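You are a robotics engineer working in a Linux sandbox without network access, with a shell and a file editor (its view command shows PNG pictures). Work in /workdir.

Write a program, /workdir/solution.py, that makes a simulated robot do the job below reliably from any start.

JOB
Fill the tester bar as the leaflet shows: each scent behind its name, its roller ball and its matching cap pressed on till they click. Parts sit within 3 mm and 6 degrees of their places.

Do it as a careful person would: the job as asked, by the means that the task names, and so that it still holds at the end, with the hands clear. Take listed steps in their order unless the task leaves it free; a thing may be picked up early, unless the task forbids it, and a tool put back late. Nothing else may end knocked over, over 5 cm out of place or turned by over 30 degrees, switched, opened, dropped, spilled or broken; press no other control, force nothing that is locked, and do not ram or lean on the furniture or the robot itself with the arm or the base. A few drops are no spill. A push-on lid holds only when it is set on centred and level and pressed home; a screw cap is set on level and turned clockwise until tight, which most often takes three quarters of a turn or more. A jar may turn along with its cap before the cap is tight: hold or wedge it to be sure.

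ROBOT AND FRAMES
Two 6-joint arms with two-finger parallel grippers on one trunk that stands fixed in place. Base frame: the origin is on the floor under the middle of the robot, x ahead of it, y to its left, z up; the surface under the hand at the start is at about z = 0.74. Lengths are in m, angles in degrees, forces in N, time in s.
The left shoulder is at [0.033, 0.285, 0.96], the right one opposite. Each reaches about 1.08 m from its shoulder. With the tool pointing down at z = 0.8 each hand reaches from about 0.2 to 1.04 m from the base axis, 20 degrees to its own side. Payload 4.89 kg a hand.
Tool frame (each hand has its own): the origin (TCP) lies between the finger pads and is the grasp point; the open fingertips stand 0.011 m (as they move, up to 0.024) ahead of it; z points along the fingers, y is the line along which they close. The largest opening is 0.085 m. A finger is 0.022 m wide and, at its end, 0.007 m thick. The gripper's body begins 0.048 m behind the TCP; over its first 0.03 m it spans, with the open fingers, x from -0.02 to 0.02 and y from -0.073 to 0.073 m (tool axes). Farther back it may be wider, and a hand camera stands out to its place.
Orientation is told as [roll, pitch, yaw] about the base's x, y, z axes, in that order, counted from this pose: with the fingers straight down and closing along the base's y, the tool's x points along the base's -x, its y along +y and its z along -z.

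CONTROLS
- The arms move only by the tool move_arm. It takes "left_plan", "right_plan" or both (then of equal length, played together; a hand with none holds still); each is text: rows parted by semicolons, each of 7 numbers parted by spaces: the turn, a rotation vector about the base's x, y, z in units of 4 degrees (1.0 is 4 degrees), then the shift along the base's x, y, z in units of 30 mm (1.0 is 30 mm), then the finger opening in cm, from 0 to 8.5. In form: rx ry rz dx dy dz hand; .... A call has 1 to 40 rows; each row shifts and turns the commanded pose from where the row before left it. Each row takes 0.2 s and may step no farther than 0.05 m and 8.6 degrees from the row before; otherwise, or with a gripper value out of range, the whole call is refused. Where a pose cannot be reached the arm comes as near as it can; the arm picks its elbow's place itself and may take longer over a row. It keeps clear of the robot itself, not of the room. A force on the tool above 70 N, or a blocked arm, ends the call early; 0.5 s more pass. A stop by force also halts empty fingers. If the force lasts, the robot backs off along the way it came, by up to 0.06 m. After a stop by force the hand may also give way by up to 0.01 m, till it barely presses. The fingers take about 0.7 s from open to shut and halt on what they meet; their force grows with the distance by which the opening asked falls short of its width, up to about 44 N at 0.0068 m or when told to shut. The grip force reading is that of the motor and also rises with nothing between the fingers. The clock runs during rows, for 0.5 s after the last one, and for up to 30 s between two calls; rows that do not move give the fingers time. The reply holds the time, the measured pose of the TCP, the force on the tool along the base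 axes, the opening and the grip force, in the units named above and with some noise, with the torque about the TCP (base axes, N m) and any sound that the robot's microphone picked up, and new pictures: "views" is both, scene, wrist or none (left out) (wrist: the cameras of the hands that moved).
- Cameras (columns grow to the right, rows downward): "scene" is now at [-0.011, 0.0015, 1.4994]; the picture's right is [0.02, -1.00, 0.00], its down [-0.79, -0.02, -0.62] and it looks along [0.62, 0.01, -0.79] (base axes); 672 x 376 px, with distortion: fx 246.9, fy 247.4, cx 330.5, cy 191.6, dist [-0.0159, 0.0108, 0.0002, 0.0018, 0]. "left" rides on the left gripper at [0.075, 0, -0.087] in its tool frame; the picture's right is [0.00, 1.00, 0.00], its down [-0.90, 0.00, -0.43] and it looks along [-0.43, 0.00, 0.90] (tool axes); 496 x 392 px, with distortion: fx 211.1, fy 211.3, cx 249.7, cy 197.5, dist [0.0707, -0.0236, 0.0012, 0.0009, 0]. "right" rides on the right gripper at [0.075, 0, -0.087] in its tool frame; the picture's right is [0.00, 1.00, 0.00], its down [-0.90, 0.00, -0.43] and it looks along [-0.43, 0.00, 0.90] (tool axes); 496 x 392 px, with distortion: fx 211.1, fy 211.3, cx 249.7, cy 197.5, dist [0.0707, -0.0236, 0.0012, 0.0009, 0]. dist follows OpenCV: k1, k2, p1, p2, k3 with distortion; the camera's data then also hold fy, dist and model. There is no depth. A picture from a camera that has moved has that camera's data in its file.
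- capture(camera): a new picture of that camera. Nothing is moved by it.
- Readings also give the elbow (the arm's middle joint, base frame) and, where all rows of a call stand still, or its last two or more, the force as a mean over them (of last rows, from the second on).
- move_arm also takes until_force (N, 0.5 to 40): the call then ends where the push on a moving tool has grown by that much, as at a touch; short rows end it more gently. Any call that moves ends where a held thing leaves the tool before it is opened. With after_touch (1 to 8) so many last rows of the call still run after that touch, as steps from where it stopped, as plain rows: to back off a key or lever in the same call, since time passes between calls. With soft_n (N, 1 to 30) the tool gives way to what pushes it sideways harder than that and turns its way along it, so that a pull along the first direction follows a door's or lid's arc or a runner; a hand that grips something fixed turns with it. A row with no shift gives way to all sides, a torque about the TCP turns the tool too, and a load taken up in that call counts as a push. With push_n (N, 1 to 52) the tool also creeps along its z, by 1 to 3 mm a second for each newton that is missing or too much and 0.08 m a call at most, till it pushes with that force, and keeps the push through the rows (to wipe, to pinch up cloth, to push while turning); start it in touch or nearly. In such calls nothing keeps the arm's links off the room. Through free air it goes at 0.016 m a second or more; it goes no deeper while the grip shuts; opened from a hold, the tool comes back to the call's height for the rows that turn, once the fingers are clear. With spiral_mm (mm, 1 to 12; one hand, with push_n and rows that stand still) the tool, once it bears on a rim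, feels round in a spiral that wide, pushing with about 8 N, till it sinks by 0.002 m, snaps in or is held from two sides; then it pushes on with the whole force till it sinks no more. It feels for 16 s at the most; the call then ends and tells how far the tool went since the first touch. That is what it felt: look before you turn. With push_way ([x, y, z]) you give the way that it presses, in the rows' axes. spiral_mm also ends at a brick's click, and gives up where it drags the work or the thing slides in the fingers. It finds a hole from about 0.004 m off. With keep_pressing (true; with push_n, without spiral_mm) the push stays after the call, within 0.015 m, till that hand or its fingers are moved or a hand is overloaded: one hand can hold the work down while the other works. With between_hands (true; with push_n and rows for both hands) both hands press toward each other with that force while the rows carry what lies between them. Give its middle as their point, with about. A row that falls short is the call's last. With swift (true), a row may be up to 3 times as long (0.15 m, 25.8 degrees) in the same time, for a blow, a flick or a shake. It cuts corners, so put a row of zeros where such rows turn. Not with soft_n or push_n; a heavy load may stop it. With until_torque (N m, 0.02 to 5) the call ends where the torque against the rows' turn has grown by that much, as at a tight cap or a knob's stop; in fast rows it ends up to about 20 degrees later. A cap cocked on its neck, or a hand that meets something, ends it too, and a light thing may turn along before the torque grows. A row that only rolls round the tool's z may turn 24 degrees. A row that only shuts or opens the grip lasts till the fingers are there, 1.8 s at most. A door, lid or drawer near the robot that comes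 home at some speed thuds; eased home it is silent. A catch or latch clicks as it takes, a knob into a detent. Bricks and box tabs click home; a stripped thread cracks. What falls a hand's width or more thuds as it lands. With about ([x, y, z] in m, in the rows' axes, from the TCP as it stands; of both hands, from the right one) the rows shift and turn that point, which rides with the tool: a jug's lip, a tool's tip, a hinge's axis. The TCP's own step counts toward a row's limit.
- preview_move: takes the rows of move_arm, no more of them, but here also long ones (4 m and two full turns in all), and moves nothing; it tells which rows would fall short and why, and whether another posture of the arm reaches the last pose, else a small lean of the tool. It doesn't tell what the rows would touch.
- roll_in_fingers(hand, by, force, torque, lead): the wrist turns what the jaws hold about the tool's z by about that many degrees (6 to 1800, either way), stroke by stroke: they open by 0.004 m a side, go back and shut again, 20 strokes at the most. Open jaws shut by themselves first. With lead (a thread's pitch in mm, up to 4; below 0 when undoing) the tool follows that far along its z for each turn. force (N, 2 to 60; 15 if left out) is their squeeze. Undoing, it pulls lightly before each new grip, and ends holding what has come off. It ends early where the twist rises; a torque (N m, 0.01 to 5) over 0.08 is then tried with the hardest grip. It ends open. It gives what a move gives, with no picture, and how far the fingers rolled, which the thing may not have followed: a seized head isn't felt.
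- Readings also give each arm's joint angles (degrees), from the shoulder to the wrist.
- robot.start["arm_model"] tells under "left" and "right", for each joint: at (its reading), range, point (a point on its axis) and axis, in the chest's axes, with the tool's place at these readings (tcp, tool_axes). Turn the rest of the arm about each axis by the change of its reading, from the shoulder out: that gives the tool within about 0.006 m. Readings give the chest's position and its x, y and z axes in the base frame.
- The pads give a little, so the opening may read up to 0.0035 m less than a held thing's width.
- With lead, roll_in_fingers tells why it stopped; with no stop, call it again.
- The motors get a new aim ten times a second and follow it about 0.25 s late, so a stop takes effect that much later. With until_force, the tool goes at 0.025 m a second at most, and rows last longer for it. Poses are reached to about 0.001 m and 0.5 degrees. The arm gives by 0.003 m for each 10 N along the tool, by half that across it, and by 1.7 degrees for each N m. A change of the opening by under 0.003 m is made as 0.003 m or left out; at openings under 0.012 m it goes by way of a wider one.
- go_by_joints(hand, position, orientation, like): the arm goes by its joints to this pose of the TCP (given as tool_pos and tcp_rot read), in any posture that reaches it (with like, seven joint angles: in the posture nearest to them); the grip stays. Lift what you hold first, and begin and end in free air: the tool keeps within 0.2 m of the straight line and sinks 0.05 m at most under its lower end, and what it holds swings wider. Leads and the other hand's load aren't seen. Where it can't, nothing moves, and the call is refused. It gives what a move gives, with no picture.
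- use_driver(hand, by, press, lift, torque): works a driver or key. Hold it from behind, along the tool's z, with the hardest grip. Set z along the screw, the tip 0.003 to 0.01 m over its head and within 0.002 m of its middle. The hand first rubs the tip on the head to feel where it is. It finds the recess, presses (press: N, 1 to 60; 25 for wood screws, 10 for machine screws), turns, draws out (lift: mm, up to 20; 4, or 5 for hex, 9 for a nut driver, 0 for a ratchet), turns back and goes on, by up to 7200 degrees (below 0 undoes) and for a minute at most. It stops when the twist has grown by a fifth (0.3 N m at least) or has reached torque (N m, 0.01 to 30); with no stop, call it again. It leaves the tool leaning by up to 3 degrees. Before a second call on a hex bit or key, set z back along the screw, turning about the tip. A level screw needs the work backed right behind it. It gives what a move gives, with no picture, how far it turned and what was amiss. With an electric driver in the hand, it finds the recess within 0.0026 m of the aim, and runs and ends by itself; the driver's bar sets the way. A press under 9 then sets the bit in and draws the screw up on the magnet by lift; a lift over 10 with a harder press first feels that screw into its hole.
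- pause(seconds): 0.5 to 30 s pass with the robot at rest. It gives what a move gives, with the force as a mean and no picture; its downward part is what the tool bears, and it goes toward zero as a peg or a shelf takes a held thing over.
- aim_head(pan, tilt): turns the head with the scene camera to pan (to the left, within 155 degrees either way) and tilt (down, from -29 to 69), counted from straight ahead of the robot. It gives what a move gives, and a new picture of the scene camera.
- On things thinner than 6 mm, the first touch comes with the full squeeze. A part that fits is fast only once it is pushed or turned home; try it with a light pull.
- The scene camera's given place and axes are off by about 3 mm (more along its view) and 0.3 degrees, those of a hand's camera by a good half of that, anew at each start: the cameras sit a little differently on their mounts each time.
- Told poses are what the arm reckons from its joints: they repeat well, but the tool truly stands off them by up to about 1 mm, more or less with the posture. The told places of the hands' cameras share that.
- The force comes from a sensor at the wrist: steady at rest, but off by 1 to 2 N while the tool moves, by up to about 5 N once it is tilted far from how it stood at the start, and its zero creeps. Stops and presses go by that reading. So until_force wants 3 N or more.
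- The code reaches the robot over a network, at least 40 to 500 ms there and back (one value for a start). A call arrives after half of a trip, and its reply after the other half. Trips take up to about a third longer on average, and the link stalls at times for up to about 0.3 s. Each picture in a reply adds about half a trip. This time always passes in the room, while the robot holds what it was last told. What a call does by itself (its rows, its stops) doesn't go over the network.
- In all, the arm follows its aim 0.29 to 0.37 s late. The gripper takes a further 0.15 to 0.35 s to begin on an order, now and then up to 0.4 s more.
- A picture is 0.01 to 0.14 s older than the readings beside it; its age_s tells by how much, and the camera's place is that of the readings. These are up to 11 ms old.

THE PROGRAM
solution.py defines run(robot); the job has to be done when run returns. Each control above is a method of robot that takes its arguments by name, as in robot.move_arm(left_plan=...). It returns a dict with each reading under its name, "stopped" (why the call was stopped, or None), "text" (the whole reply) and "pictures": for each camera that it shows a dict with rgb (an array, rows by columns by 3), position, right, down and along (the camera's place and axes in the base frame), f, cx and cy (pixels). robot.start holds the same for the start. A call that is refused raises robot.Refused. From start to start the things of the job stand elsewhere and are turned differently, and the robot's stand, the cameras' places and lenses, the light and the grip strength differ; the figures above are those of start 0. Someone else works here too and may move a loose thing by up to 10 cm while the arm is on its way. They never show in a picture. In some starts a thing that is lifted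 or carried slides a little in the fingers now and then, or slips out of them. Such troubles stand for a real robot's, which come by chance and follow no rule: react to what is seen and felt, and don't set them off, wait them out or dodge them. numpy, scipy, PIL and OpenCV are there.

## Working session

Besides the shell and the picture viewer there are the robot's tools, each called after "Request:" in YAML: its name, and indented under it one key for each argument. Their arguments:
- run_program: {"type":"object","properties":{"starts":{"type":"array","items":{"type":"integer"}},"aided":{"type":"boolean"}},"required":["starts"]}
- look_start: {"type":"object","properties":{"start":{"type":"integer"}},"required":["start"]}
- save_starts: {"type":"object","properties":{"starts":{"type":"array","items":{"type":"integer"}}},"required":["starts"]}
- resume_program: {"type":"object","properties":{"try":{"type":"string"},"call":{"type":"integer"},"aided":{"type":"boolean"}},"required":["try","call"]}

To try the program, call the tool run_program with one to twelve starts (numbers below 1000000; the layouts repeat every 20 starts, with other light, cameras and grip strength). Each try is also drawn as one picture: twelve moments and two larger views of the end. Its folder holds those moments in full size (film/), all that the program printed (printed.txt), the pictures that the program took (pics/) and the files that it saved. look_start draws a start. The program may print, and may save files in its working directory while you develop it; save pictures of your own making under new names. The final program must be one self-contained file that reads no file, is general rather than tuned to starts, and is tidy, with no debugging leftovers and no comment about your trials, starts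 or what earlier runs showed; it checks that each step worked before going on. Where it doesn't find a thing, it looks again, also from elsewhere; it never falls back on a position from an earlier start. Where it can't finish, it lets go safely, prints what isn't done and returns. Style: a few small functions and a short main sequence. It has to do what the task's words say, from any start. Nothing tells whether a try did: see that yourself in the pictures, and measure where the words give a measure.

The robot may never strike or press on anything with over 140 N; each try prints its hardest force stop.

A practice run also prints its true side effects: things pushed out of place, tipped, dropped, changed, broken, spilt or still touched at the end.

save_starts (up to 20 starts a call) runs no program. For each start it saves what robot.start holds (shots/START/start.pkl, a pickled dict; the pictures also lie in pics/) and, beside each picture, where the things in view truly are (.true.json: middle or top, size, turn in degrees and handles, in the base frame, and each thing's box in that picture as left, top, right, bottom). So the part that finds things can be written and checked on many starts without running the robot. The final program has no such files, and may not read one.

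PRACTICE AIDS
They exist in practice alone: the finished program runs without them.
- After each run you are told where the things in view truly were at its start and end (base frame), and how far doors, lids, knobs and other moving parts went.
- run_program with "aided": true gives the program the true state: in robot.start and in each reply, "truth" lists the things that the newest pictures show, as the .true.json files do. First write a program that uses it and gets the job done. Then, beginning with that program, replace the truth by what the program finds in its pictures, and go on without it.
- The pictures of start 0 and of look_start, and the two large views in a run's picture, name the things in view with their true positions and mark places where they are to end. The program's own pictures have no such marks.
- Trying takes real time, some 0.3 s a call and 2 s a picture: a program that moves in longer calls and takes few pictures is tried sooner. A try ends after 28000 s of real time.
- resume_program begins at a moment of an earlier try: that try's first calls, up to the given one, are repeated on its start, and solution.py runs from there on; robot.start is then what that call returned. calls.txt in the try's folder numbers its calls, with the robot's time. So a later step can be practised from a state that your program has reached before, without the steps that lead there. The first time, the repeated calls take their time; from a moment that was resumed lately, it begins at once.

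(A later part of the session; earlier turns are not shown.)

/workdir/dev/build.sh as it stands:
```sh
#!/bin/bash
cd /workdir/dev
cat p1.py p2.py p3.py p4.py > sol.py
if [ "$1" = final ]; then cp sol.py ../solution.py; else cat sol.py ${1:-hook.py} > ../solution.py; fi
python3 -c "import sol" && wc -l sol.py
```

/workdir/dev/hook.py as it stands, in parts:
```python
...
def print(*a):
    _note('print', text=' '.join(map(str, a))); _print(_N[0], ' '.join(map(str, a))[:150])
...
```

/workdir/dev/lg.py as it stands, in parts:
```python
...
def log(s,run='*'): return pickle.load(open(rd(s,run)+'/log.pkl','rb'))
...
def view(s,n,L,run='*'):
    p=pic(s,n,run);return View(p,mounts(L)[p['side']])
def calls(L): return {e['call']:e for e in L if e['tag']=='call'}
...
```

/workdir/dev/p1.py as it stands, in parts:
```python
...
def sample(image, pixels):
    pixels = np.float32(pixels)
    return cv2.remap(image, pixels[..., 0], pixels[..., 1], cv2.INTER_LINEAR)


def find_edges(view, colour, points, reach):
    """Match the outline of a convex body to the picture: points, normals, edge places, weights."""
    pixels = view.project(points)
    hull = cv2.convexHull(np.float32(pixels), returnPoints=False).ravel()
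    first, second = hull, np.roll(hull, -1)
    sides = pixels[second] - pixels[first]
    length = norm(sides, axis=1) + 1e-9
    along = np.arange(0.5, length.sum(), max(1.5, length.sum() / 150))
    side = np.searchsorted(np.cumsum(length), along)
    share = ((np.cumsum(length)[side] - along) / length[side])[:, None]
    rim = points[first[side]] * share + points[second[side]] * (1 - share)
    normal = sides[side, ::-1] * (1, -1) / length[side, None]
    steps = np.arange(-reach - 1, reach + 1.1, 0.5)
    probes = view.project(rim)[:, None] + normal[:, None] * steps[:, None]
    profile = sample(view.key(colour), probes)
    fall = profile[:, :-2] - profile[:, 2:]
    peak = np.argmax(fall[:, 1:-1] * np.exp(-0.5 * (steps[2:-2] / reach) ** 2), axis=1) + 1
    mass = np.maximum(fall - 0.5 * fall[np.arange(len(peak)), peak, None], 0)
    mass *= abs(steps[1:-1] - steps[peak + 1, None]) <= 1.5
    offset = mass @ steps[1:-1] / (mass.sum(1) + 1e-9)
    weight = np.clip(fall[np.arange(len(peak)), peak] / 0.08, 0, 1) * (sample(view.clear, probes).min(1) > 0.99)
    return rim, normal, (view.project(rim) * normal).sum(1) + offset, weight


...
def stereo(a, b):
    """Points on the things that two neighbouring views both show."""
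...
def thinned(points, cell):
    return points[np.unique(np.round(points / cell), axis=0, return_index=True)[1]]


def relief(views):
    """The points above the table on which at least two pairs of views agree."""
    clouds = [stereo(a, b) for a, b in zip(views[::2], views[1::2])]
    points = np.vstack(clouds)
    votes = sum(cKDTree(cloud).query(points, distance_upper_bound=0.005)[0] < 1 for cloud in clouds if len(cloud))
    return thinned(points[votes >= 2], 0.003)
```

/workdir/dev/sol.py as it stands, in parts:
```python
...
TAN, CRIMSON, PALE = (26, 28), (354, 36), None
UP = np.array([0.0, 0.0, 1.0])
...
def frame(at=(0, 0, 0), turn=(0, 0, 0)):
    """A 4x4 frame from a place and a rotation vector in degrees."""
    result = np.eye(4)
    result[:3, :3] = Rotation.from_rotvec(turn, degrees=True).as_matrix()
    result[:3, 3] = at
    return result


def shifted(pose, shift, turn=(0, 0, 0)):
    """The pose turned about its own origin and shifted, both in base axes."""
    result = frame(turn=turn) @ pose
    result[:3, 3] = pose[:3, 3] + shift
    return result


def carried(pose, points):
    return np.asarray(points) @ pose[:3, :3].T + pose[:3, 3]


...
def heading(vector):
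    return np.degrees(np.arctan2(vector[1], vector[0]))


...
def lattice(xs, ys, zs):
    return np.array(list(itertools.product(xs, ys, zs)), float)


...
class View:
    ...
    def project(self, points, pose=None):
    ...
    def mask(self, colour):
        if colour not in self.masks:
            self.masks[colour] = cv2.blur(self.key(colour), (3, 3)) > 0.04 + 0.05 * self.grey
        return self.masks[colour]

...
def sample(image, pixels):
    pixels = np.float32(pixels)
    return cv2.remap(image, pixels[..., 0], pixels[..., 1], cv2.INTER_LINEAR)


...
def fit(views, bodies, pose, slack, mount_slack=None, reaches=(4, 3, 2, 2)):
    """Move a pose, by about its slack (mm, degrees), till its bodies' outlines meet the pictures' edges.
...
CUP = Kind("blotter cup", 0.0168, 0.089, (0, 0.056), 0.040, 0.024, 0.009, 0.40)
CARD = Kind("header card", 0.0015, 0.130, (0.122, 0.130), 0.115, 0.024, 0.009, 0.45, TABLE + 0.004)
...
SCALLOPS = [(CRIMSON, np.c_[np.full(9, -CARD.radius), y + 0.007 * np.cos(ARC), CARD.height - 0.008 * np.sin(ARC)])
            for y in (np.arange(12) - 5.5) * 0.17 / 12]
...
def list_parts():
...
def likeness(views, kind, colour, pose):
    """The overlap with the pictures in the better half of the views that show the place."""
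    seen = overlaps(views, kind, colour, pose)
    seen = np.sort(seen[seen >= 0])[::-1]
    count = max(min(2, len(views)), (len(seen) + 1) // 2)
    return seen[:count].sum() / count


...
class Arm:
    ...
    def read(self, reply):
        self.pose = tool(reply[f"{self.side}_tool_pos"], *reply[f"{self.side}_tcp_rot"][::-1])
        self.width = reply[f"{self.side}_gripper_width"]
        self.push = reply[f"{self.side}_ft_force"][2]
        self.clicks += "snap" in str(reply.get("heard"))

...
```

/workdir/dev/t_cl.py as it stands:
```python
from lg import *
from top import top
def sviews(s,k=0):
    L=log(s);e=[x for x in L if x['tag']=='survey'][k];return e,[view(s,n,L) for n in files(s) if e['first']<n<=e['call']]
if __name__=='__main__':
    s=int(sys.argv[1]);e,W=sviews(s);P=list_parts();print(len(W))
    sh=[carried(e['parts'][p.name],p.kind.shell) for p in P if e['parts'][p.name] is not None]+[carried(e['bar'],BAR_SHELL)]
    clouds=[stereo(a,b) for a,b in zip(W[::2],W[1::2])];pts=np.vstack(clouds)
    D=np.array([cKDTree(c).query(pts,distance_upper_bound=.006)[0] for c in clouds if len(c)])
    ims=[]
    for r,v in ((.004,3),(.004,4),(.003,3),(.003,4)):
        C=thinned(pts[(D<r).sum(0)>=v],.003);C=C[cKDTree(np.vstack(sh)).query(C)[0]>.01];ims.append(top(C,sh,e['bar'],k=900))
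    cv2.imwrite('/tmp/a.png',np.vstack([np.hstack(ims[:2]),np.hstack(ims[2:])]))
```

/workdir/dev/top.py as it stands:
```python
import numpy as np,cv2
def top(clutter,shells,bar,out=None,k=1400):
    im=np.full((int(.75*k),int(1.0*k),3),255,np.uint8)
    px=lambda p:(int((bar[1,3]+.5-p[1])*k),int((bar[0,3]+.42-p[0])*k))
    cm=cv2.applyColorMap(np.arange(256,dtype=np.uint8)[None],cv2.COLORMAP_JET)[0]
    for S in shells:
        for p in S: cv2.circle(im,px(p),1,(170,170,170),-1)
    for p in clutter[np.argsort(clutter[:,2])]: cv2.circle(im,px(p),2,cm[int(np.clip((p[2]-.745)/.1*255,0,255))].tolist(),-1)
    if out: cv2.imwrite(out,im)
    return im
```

View /tmp/a.png

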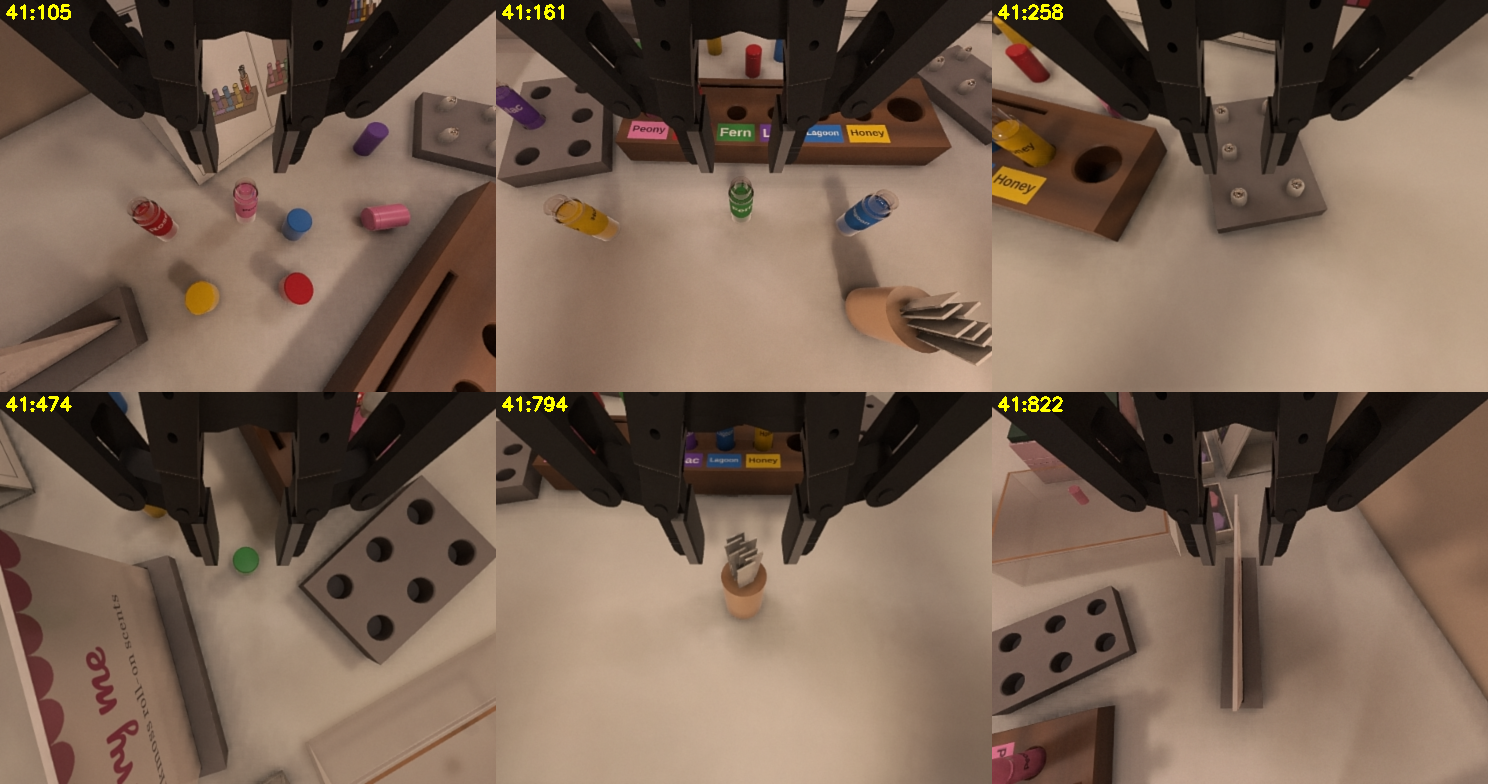

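```bash
cd /workdir/dev; cat > t_cup.py <<'E'
from lg import *
for s in range(40,46):
    L=log(s)
    for e in L:
        if e['tag']=='refit' and e['part']=='blotter cup':
            v=view(s,e['call'],L);print(s,e['call'],e['n'],e['ok'],round(likeness([v],CUP,TAN,e['pose']),2),round(likeness([v],CUP,TAN,shifted(e['pose'],(.01,0,0))),2),round(fit([v],[(TAN,CUP.coloured)],e['pose'],(.1,.1,0,0,0,0),reaches=(2,))[1],2))
E
python3 t_cup.py
cat > t_card.py <<'E'
from t_cl import *
import time
def spot2(views,bar):
    xs, ys, height = np.arange(0.25, 1.05, 0.002), np.arange(-0.55, 0.55, 0.002), CARD.height - 0.003
    grid = lattice(xs, ys, [CARD.foot + height]).reshape(len(xs), len(ys), 3)
    votes = np.minimum(sum(sample(np.float32(view.mask(CRIMSON)), view.project(grid)) for view in views) / 4, 1)
    patch = np.moveaxis(np.mgrid[-55:56, -55:56, :1][..., 0], 0, -1) * 0.002
    found=[]
    for turn in range(-70, 71, 2):
        across, along, _ = np.moveaxis(abs(carried(frame(turn=-UP * turn), patch)), -1, 0)
        line, beyond = (across < 0.003) & (along < 0.085), (across < 0.003) & (abs(along - 0.095) < 0.01)
        beside=(abs(across-0.012)<0.003)&(along<0.085)
        score = cv2.filter2D(votes, -1, (np.float32(line) - beyond-0.35*beside) / line.sum())
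        found.append((score.max(),frame(grid.reshape(-1, 3)[score.argmax()] - UP * height, UP * turn)))
    return sorted(found,key=lambda f:-f[0]),votes
for s in (40,41,42,43,45):
    for k in range(len([x for x in log(s) if x['tag']=='survey'])):
        e,W=sviews(s,k)
        if 'header card' not in e['parts']: continue
        if k==0: P0=e['parts']['header card']
        F,votes=spot2(W,e['bar']);p=list_parts()[-1]
        out=[]
        for sc,P in F[:1]+[f for f in F if norm(f[1][:3,3]-F[0][1][:3,3])>.04][:1]:
            V=[v for v in W if carried(inv(P),v.pose[:3,3])[0]<-.05]
            t=time.time();Q,sh,_=fit(V,SCALLOPS,P,(3,3,.3,0,0,2)) if V else (P,0,0)
            out.append((round(sc,2),P[:2,3].round(3).tolist(),round(heading(P[:3,0])),'d%.0f'%(norm(P[:3,3]-P0[:3,3])*1000),len(V),round(sh,2),round(time.time()-t,1)))
        print(s,k,'old d%.0f'%(norm(e['parts']['header card'][:3,3]-P0[:3,3])*1000),*out,flush=True)
        if s==43 and k==3: cv2.imwrite('/tmp/a.png',np.uint8(votes[::-1,::-1]*255))
E
python3 t_card.py
```

```text
40 1055 1 True 0.53 0.37 0.39
40 1058 2 True 0.67 0.4 0.5
41 791 1 True 0.65 0.39 0.44
41 794 2 True 0.68 0.42 0.58
42 772 1 True 0.76 0.47 0.58
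42 775 2 True 0.83 0.45 0.67
43 839 1 True 0.54 0.35 0.33
43 842 2 False 0.4 0.14 0.32
43 916 1 True 0.67 0.42 0.47
43 919 2 False 0.38 0.18 0.39
43 995 1 True 0.52 0.32 0.37
43 998 2 True 0.55 0.29 0.39
44 714 1 True 0.81 0.43 0.58
44 717 2 True 0.48 0.19 0.42
45 982 1 True 0.67 0.37 0.35
45 985 2 True 0.76 0.46 0.52
40 0 old d0 (np.float32(0.81), [0.714, 0.172], 4, 'd0', 25, np.float64(0.74), 0.3) (np.float32(0.42), [0.716, 0.132], 10, 'd40', 27, np.float64(0.55), 0.3)
40 1 old d0 (np.float32(0.8), [0.714, 0.172], 4, 'd0', 24, np.float64(0.7), 0.3) (np.float32(0.39), [0.714, 0.132], 12, 'd40', 26, np.float64(0.18), 0.3)
40 2 old d2 (np.float32(0.88), [0.712, 0.172], 4, 'd2', 30, np.float64(0.62), 0.4) (np.float32(0.48), [0.718, 0.116], 10, 'd56', 29, np.float64(0.42), 0.4)
40 3 old d0 (np.float32(0.81), [0.714, 0.172], 4, 'd0', 24, np.float64(0.7), 0.3) (np.float32(0.46), [0.716, 0.126], 10, 'd46', 25, np.float64(0.55), 0.3)
40 4 old d0 (np.float32(0.84), [0.714, 0.172], 4, 'd0', 26, np.float64(0.69), 0.3) (np.float32(0.48), [0.714, 0.118], -2, 'd54', 24, np.float64(0.5), 0.3)
41 0 old d0 (np.float32(0.85), [0.748, 0.146], -14, 'd0', 26, np.float64(0.65), 0.3) (np.float32(0.46), [0.706, -0.106], -36, 'd255', 26, np.float64(0.06), 0.3)
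41 1 old d2 (np.float32(0.87), [0.748, 0.144], -14, 'd2', 24, np.float64(0.62), 0.3) (np.float32(0.39), [0.736, 0.104], -20, 'd44', 24, np.float64(0.48), 0.3)
42 0 old d0 (np.float32(0.87), [0.764, 0.032], 4, 'd2', 28, np.float64(0.53), 0.4) (np.float32(0.39), [0.766, -0.008], 12, 'd40', 29, np.float64(0.35), 0.4)
42 1 old d3 (np.float32(0.82), [0.764, 0.03], 4, 'd3', 27, np.float64(0.48), 0.4) (np.float32(0.44), [0.758, 0.08], 10, 'd48', 29, np.float64(0.31), 0.4)
43 0 old d0 (np.float32(0.77), [0.764, 0.198], -4, 'd0', 24, np.float64(0.52), 0.3) (np.float32(0.41), [0.764, 0.152], 4, 'd46', 26, np.float64(0.24), 0.3)Traceback (most recent call last):
  File "/workdir/dev/t_card.py", line 25, in <module>
    t=time.time();Q,sh,_=fit(V,SCALLOPS,P,(3,3,.3,0,0,2)) if V else (P,0,0)
                         ~~~^^^^^^^^^^^^^^^^^^^^^^^^^^^^^
  File "/workdir/dev/sol.py", line 194, in fit
    found = [find_edges(view, colour, carried(now, points), reach) for colour, points in bodies]
             ~~~~~~~~~~^^^^^^^^^^^^^^^^^^^^^^^^^^^^^^^^^^^^^^^^^^^
  File "/workdir/dev/sol.py", line 158, in find_edges
    profile = sample(view.key(colour), probes)
  File "/workdir/dev/sol.py", line 141, in sample
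    return cv2.remap(image, pixels[..., 0], pixels[..., 1], cv2.INTER_LINEAR)
           ~~~~~~~~~^^^^^^^^^^^^^^^^^^^^^^^^^^^^^^^^^^^^^^^^^^^^^^^^^^^^^^^^^
cv2.error: OpenCV(4.12.0) /io/opencv/modules/imgproc/src/imgwarp.cpp:1703: error: (-215:Assertion failed) !_map1.empty() in function 'remap'
```

```bash
cd /workdir/dev; python3 - <<'E'
s=open('p1.py').read()
s=s.replace('''    pixels = np.float32(pixels)
    return cv2.remap(image, pixels[..., 0], pixels[..., 1], cv2.INTER_LINEAR)
''','''    """The image's values at these pixels; zero outside it."""
    rows = np.array_split(np.float32(pixels).reshape(1, -1, 2), pixels.size // 60000 + 1, axis=1)
    values = np.hstack([cv2.remap(image, row, None, cv2.INTER_LINEAR) for row in rows])
    return values.reshape(pixels.shape[:-1] + image.shape[2:])
''')
s=s.replace('''    along = np.arange(0.5, length.sum(), max(1.5, length.sum() / 150))
''','''    along = np.linspace(0, length.sum(), int(np.clip(length.sum() / 1.5, 4, 150)), endpoint=False)
''')
s=s.replace('''def relief(views):
    """The points above the table on which at least two pairs of views agree."""
    clouds = [stereo(a, b) for a, b in zip(views[::2], views[1::2])]
    points = np.vstack(clouds)
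    votes = sum(cKDTree(cloud).query(points, distance_upper_bound=0.005)[0] < 1 for cloud in clouds if len(cloud))
    return thinned(points[votes >= 2], 0.003)
''','''def relief(views):
    """The points above the table on which at least two pairs of views agree."""
    clouds = [stereo(a, b) for a, b in zip(views[::2], views[1::2])]
    points = np.vstack(clouds)
    votes = sum(cKDTree(cloud).query(points, distance_upper_bound=0.005)[0] < 1 for cloud in clouds if len(cloud))
    return thinned(points[votes >= 2], 0.003)


def on_edges(views, points):
    """The points that lie on an edge in most of the near views that show them."""
    hits = seen = 0
    for view in views:
        edges = cv2.morphologyEx(cv2.GaussianBlur(view.rgb, (0, 0), 0.8), cv2.MORPH_GRADIENT, np.ones((3, 3)))
        pixels = view.project(points)
        shown = (sample(view.clear, pixels) > 0.99) & (norm(points - view.pose[:3, 3], axis=1) < 0.48)
        hits, seen = hits + shown * (sample(edges.max(2), pixels) > 0.08), seen + shown
    return points[hits >= 0.75 * np.maximum(seen, 1)]
''')
open('p1.py','w').write(s)
E
./build.sh final; sed -i 's/for s in (40,41,42,43,45)/for s in (43,45)/' t_card.py; python3 t_card.py | sed 's/np.float[0-9]*//g'
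```

```text
897 sol.py
43 0 old d0 ((0.77), [0.764, 0.198], -4, 'd0', 24, (0.51), 0.3) ((0.41), [0.764, 0.152], 4, 'd46', 26, (0.22), 0.4)
43 1 old d4 ((0.67), [0.762, 0.202], -4, 'd4', 24, (0.34), 0.4) ((0.36), [0.558, 0.052], -58, 'd252', 12, (0.12), 0.2)
43 2 old d268 ((0.66), [0.764, 0.204], -4, 'd6', 28, (0.29), 0.4) ((0.4), [0.548, 0.058], -38, 'd257', 12, (0.15), 0.2)
43 3 old d246 ((0.56), [0.764, 0.202], -4, 'd4', 24, (0.38), 0.3) ((0.36), [0.76, 0.152], 0, 'd46', 24, (0.16), 0.3)
43 4 old d229 ((0.57), [0.764, 0.198], -4, 'd0', 24, (0.45), 0.3) ((0.35), [0.55, 0.006], -38, 'd288', 12, (0.14), 0.2)
43 5 old d2 ((0.82), [0.764, 0.2], -2, 'd2', 26, (0.4), 0.4) ((0.35), [0.548, 0.06], -40, 'd256', 12, (0.14), 0.2)
45 0 old d0 ((0.82), [0.76, 0.22], -2, 'd0', 24, (0.7), 0.4) ((0.45), [0.754, 0.15], -8, 'd70', 24, (0.41), 0.4)
45 1 old d3 ((0.75), [0.758, 0.218], -2, 'd3', 25, (0.64), 0.4) ((0.37), [0.754, 0.148], -8, 'd72', 24, (0.41), 0.4)
```

```bash
cd /workdir/dev; python3 - <<'E'
from lg import *
import collections
W=collections.defaultdict(list)
for s in range(40,46):
    L=log(s);C=calls(L)
    for e in L:
        if e['tag']=='pick':
            c=C[e['call']];W[e['part'].split()[-1]].append((c['d'][c['side']+'_gripper_width'],c['d'][c['side']+'_grip_force']))
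        if e['tag']=='press':
            c=C[e['call']];W['empty'].append((c['d'][c['side']+'_gripper_width'],c['d'][c['side']+'_grip_force']))
for k,v in W.items(): v=np.array(v);print(k,len(v),np.percentile(v[:,0],[0,10,50,90,100]),np.percentile(v[:,1],[0,50,100]))
E
python3 lg.py 45 215 250 fern
```

```text
bottle 37 [0.0195 0.0196 0.0199 0.0201 0.0201] [32.1 38.8 42. ]
ball 36 [0.0129 0.0132 0.0133 0.0133 0.0133] [32.3  38.95 42.  ]
empty 52 [0. 0. 0. 0. 0.] [22.4 29.  32.5]
cap 60 [0.0208 0.0211 0.0213 0.0227 0.032 ] [32.5  39.05 42.4 ]
cup 6 [0.0334 0.0334 0.0335 0.0336 0.0336] [33.2 38.6 41.9]
card 6 [0.0027 0.0027 0.0027 0.0029 0.0029] [27.8  33.55 37.2 ]
215 mov l t327 [0.5953, 0.0702, 0.8445] [0.1, 24.2, -74.8] F[0.8, 0.3, -0.2] w0.0196 | [0.592, 0.082, 0.811] y-175 t10
216 mov l t328 [0.5954, 0.0702, 0.8445] [0.1, 24.2, -74.8] F[0.9, 0.3, -0.5] w0.0196 | [0.592, 0.082, 0.811] y-175 t10
217 mov l t330 [0.5962, 0.0702, 0.844] [0.1, 24.2, -74.8] F[0.9, 0.9, -0.5] w0.0196 | [0.593, 0.082, 0.811] y-175 t10
218 mov l t331 [0.5963, 0.0694, 0.845] [0.1, 24.2, -74.8] F[0.9, 0.6, -0.2] w0.0196 | [0.593, 0.081, 0.812] y-175 t10
219 mov l t332 [0.5963, 0.0694, 0.845] [0.1, 24.2, -74.8] F[0.5, 0.4, -0.1] w0.0196 | [0.593, 0.081, 0.812] y-175 t10
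220 mov l t333 [0.5955, 0.07, 0.844] [0.1, 24.2, -74.8] F[0.4, 0.6, -0.5] w0.0196 | [0.592, 0.082, 0.81] y-175 t10
221 mov l t335 [0.5961, 0.0697, 0.8403] [0.2, 24.2, -74.8] F[1.1, 0.3, 0.6] w0.0196 uf12 TOUCH | [0.593, 0.081, 0.807] y-175 t10
222 mov l t336 [0.5956, 0.0697, 0.8485] [0.1, 24.2, -74.8] F[0.5, 0.3, -0.8] w0.0196 | [0.592, 0.081, 0.815] y-175 t10
223 mov l t337 [0.599, 0.072, 0.8444] [0.0, 23.7, -74.8] F[0.1, -0.2, -0.6] w0.0196 | [0.596, 0.084, 0.811] y-175 t9
224 mov l t339 [0.5988, 0.0715, 0.8403] [0.0, 23.6, -74.8] F[0.2, -0.3, 0.2] w0.0196 uf12 TOUCH | [0.595, 0.083, 0.807] y-175 t10
225 mov l t340 [0.5983, 0.0721, 0.8485] [0.1, 23.9, -74.8] F[0.4, 0.6, -0.8] w0.0196 | [0.595, 0.084, 0.815] y-175 t10
226 mov l t342 [0.597, 0.0686, 0.8443] [0.1, 23.9, -74.8] F[0.9, 0.6, -0.3] w0.0196 | [0.594, 0.08, 0.811] y-175 t10
227 mov l t344 [0.5979, 0.068, 0.8397] [0.4, 23.9, -74.7] F[2.6, 0.6, 0.5] w0.0196 uf12 TOUCH | [0.594, 0.08, 0.806] y-175 t10
228 mov l t345 [0.5976, 0.068, 0.8477] [0.1, 23.9, -74.8] F[0.8, 0.3, -0.5] w0.0196 | [0.594, 0.08, 0.814] y-175 t10
229 mov l t346 [0.5964, 0.0726, 0.8446] [-0.3, 24.0, -74.6] F[0.5, 0.7, 0.2] w0.0196 | [0.593, 0.084, 0.811] y-175 t10
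230 mov l t347 [0.5976, 0.0714, 0.8446] [-0.3, 24.0, -74.6] F[0.6, 0.5, -0.6] w0.0196 | [0.594, 0.083, 0.811] y-175 t10
231 mov l t348 [0.5976, 0.0715, 0.8448] [-0.3, 24.0, -74.6] F[0.6, 0.5, -0.5] w0.0196 | [0.594, 0.083, 0.811] y-175 t10
232 mov l t349 [0.5966, 0.0726, 0.8448] [-0.3, 24.0, -74.6] F[0.9, 0.8, -0.7] w0.0196 | [0.593, 0.084, 0.811] y-175 t10
233 mov l t351 [0.5977, 0.0715, 0.8444] [-0.3, 24.0, -74.6] F[1.2, 0.5, -0.4] w0.0196 | [0.594, 0.083, 0.811] y-175 t10
234 mov l t352 [0.5977, 0.0716, 0.8445] [-0.3, 24.0, -74.6] F[0.8, 0.3, -0.4] w0.0196 | [0.594, 0.083, 0.811] y-175 t10
235 mov l t354 [0.5977, 0.0723, 0.8402] [-0.3, 24.0, -74.6] F[1.4, 0.3, 1.0] w0.0196 uf12 TOUCH | [0.594, 0.084, 0.807] y-175 t10
236 mov l t355 [0.5973, 0.0724, 0.8482] [-0.3, 23.9, -74.6] F[0.3, 0.0, -0.4] w0.0196 | [0.594, 0.084, 0.815] y-175 t10
237 mov l t356 [0.5986, 0.0686, 0.8445] [0.1, 23.9, -74.8] F[0.4, 0.6, -0.7] w0.0196 | [0.595, 0.08, 0.811] y-175 t10
238 mov l t359 [0.5991, 0.0678, 0.8392] [-0.2, 24.3, -74.9] F[0.9, 0.5, -0.1] w0.0196 uf12 TOUCH | [0.595, 0.08, 0.806] y-175 t12
239 mov l t360 [0.599, 0.0681, 0.8471] [-0.2, 24.3, -74.9] F[0.4, 0.0, -0.8] w0.0196 | [0.595, 0.08, 0.814] y-175 t12
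   * insert {'part': 'fern bottle', 'ok': False, 'goal': [0.5957, 0.0781, 0.7501, 0.0, 0.0, 1.0], 'pose': [0.5965, 0.0764, 0.7806, 0.0, -0.0, 1.0]}
240 mov l t361 [0.5989, 0.0684, 0.9556] [0.0, 24.2, -74.9] F[0.9, 0.6, -0.7] w0.0196 | [0.595, 0.08, 0.922] y-175 t11
241 mov l t364 [0.6007, 0.3298, 0.9545] [0.0, 23.6, -89.9] F[0.2, 0.1, 0.1] w0.0196 | [0.6, 0.342, 0.919] y169 t10
242 mov l t365 [0.6012, 0.3295, 0.8362] [-0.1, 24.2, -90.0] F[0.2, 0.2, -0.1] w0.0196 | [0.601, 0.342, 0.8] y169 t9
243 mov l t369 [0.6013, 0.3297, 0.8099] [-0.1, 24.2, -90.0] F[0.5, 0.8, 0.2] w0.0196 uf5 TOUCH | [0.601, 0.342, 0.774] y169 t9
244 mov l t371 [0.6013, 0.3296, 0.8099] [-0.1, 24.2, -90.0] F[0.5, 0.1, 0.0] w0.0336 | [0.601, 0.347, 0.773] y169 t0
   * print {'text': 'fern bottle: it did not go in'}
245 mov l t372 [0.601, 0.3292, 0.956] [0.0, 24.1, -90.0] F[0.1, 0.1, 0.0] w0.0336 | [0.601, 0.347, 0.773] y169 t0
246 mov l t376 [0.4134, 0.3605, 0.9983] [0.0, 0.2, 0.1] F[0.3, 0.1, 0.2] w0.0336 | [0.601, 0.347, 0.773] y169 t0
247 mov l t378 [0.4136, 0.3605, 1.0003] [0.0, 0.2, 0.0] F[0.4, 0.2, 0.4] w0.0336 | [0.601, 0.347, 0.773] y169 t0
248 cap l
249 mov l t379 [0.4408, 0.3883, 1.0001] [0.0, -0.2, 0.0] F[-0.2, -0.1, 0.1] w0.0336 | [0.601, 0.347, 0.773] y169 t0
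250 cap l
```

```bash
cd /workdir/dev; python3 lg.py 45 158 192 fern | cut -c1-200
```

```text
158 mov l t246 [0.6018, 0.3309, 0.8515] [-0.1, 23.9, -90.3] F[0.0, 0.2, -0.5] w0.0329 | [0.601, 0.339, 0.773] y172 t0
159 mov l t247 [0.6005, 0.3298, 0.8516] [-0.1, 23.9, -90.3] F[0.0, 0.3, -0.6] w0.0329 | [0.601, 0.339, 0.773] y172 t0
160 mov l t250 [0.6008, 0.3298, 0.8056] [-0.2, 23.9, -90.3] F[-0.5, 0.2, 0.1] w0.0329 uf8 | [0.601, 0.339, 0.773] y172 t0
161 mov l t252 [0.6007, 0.3298, 0.8056] [-0.2, 23.9, -90.4] F[-0.5, 0.4, 0.6] w0.0196 | [0.601, 0.339, 0.773] y172 t0
   * pick {'part': 'fern bottle', 'held': [-0.0195, 0.0, 0.0642, 0.41, -0.0, -0.91]}
162 mov l t254 [0.6012, 0.33, 0.956] [-0.1, 23.9, -90.3] F[-0.1, 0.7, -0.6] w0.0196 | [0.601, 0.339, 0.924] y173 t0
163 mov l t258 [0.5945, 0.0778, 0.9541] [-0.1, 0.1, 0.4] F[-0.1, 0.0, -0.3] w0.0196 | [0.599, 0.078, 0.92] y-99 t22
164 mov l t259 [0.5954, 0.0781, 0.9551] [-0.1, 0.1, -0.1] F[-0.6, -0.3, -0.2] w0.0196 | [0.6, 0.078, 0.921] y-100 t22
165 cap l
   * sight_bar {'ok': True, 'bar': [0.5999, 0.0341, 0.7741, 0.0, 0.0, 1.0]}
166 mov l t263 [0.5986, 0.0708, 0.9551] [0.1, 23.9, -75.0] F[0.4, 0.2, -0.4] w0.0196 | [0.596, 0.081, 0.921] y-176 t5
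167 mov l t264 [0.598, 0.0697, 0.955] [0.1, 23.9, -74.5] F[0.3, 0.2, -0.2] w0.0196 | [0.595, 0.08, 0.921] y-175 t5
168 mov l t265 [0.5978, 0.0707, 0.844] [-0.2, 24.1, -75.1] F[0.2, 0.3, -0.2] w0.0196 | [0.595, 0.081, 0.81] y-176 t5
169 mov l t267 [0.598, 0.0699, 0.8447] [-0.2, 24.0, -75.0] F[0.8, 0.6, -0.5] w0.0196 | [0.595, 0.08, 0.811] y-176 t5
170 mov l t269 [0.5983, 0.0696, 0.8402] [-0.3, 24.3, -75.1] F[0.3, 0.0, -0.1] w0.0196 uf12 TOUCH | [0.595, 0.08, 0.806] y-176 t6
171 mov l t270 [0.5984, 0.0701, 0.8481] [0.0, 24.0, -74.9] F[-0.1, 0.5, -1.1] w0.0196 | [0.595, 0.081, 0.814] y-176 t5
172 mov l t271 [0.5981, 0.0698, 0.8448] [0.0, 24.0, -74.9] F[0.5, 0.3, -0.3] w0.0196 | [0.595, 0.08, 0.811] y-176 t5
173 mov l t272 [0.5993, 0.07, 0.844] [0.0, 24.0, -74.9] F[0.1, 0.6, -0.2] w0.0196 | [0.596, 0.081, 0.81] y-176 t5
174 mov l t273 [0.5992, 0.0698, 0.845] [0.0, 24.0, -74.9] F[0.3, 0.7, -0.5] w0.0196 | [0.596, 0.081, 0.811] y-176 t5
175 mov l t274 [0.5992, 0.0698, 0.8449] [0.0, 24.0, -74.9] F[0.3, 0.4, -0.2] w0.0196 | [0.596, 0.081, 0.811] y-176 t5
176 mov l t276 [0.5981, 0.0707, 0.8447] [0.0, 24.0, -74.9] F[0.5, 0.3, -0.7] w0.0196 | [0.595, 0.081, 0.811] y-176 t5
177 mov l t277 [0.599, 0.0706, 0.8446] [0.0, 24.0, -74.9] F[0.3, 0.6, -0.5] w0.0196 | [0.596, 0.081, 0.811] y-176 t5
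178 mov l t279 [0.5991, 0.0698, 0.8399] [-0.1, 24.3, -74.9] F[-0.2, 0.1, 0.6] w0.0196 uf12 TOUCH | [0.596, 0.081, 0.806] y-176 t7
179 mov l t280 [0.5992, 0.0701, 0.8481] [-0.2, 23.9, -75.0] F[0.2, 0.4, -0.5] w0.0196 | [0.596, 0.081, 0.814] y-176 t6
180 mov l t281 [0.5969, 0.07, 0.8447] [0.4, 24.2, -74.3] F[-0.6, 0.3, 0.0] w0.0196 | [0.594, 0.081, 0.811] y-175 t7
181 mov l t282 [0.5969, 0.07, 0.8447] [0.2, 24.2, -74.4] F[-0.2, 0.9, -0.1] w0.0196 | [0.594, 0.081, 0.811] y-175 t6
182 mov l t284 [0.5969, 0.0696, 0.8403] [0.4, 24.4, -74.4] F[1.0, 0.5, 0.6] w0.0196 uf12 TOUCH | [0.594, 0.081, 0.807] y-175 t7
183 mov l t286 [0.5962, 0.0696, 0.8482] [0.2, 23.9, -74.4] F[0.4, 0.0, -0.8] w0.0196 | [0.593, 0.081, 0.814] y-175 t6
184 mov l t287 [0.5985, 0.0713, 0.8448] [-0.3, 24.0, -75.2] F[0.3, 0.0, -0.1] w0.0196 | [0.595, 0.082, 0.811] y-176 t7
185 mov l t288 [0.5985, 0.0713, 0.8449] [-0.3, 24.0, -75.2] F[0.3, 0.2, 0.0] w0.0196 | [0.595, 0.082, 0.811] y-176 t7
186 mov l t289 [0.5985, 0.0713, 0.8449] [-0.3, 24.0, -75.2] F[0.4, 0.1, -0.2] w0.0196 | [0.595, 0.082, 0.811] y-176 t7
187 mov l t290 [0.5985, 0.0713, 0.8436] [-0.3, 24.0, -75.2] F[0.2, 0.7, -0.4] w0.0196 | [0.595, 0.082, 0.81] y-176 t7
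188 mov l t291 [0.5995, 0.0702, 0.8445] [-0.3, 24.0, -75.2] F[0.5, 0.0, 0.1] w0.0196 | [0.596, 0.081, 0.811] y-176 t7
189 mov l t292 [0.5985, 0.0713, 0.8446] [-0.3, 24.0, -75.2] F[-0.2, 0.2, -0.1] w0.0196 | [0.595, 0.082, 0.811] y-176 t7
190 mov l t294 [0.5985, 0.0705, 0.8402] [-0.4, 24.3, -75.2] F[0.5, 0.0, 0.9] w0.0196 uf12 TOUCH | [0.595, 0.082, 0.806] y-176 t8
191 mov l t296 [0.5983, 0.071, 0.8484] [0.1, 24.3, -75.0] F[0.1, 0.4, -0.6] w0.0196 | [0.595, 0.082, 0.815] y-176 t8
192 mov l t297 [0.5973, 0.0698, 0.8439] [0.0, 23.8, -74.5] F[0.9, 0.5, -0.6] w0.0196 | [0.594, 0.081, 0.81] y-175 t7
```

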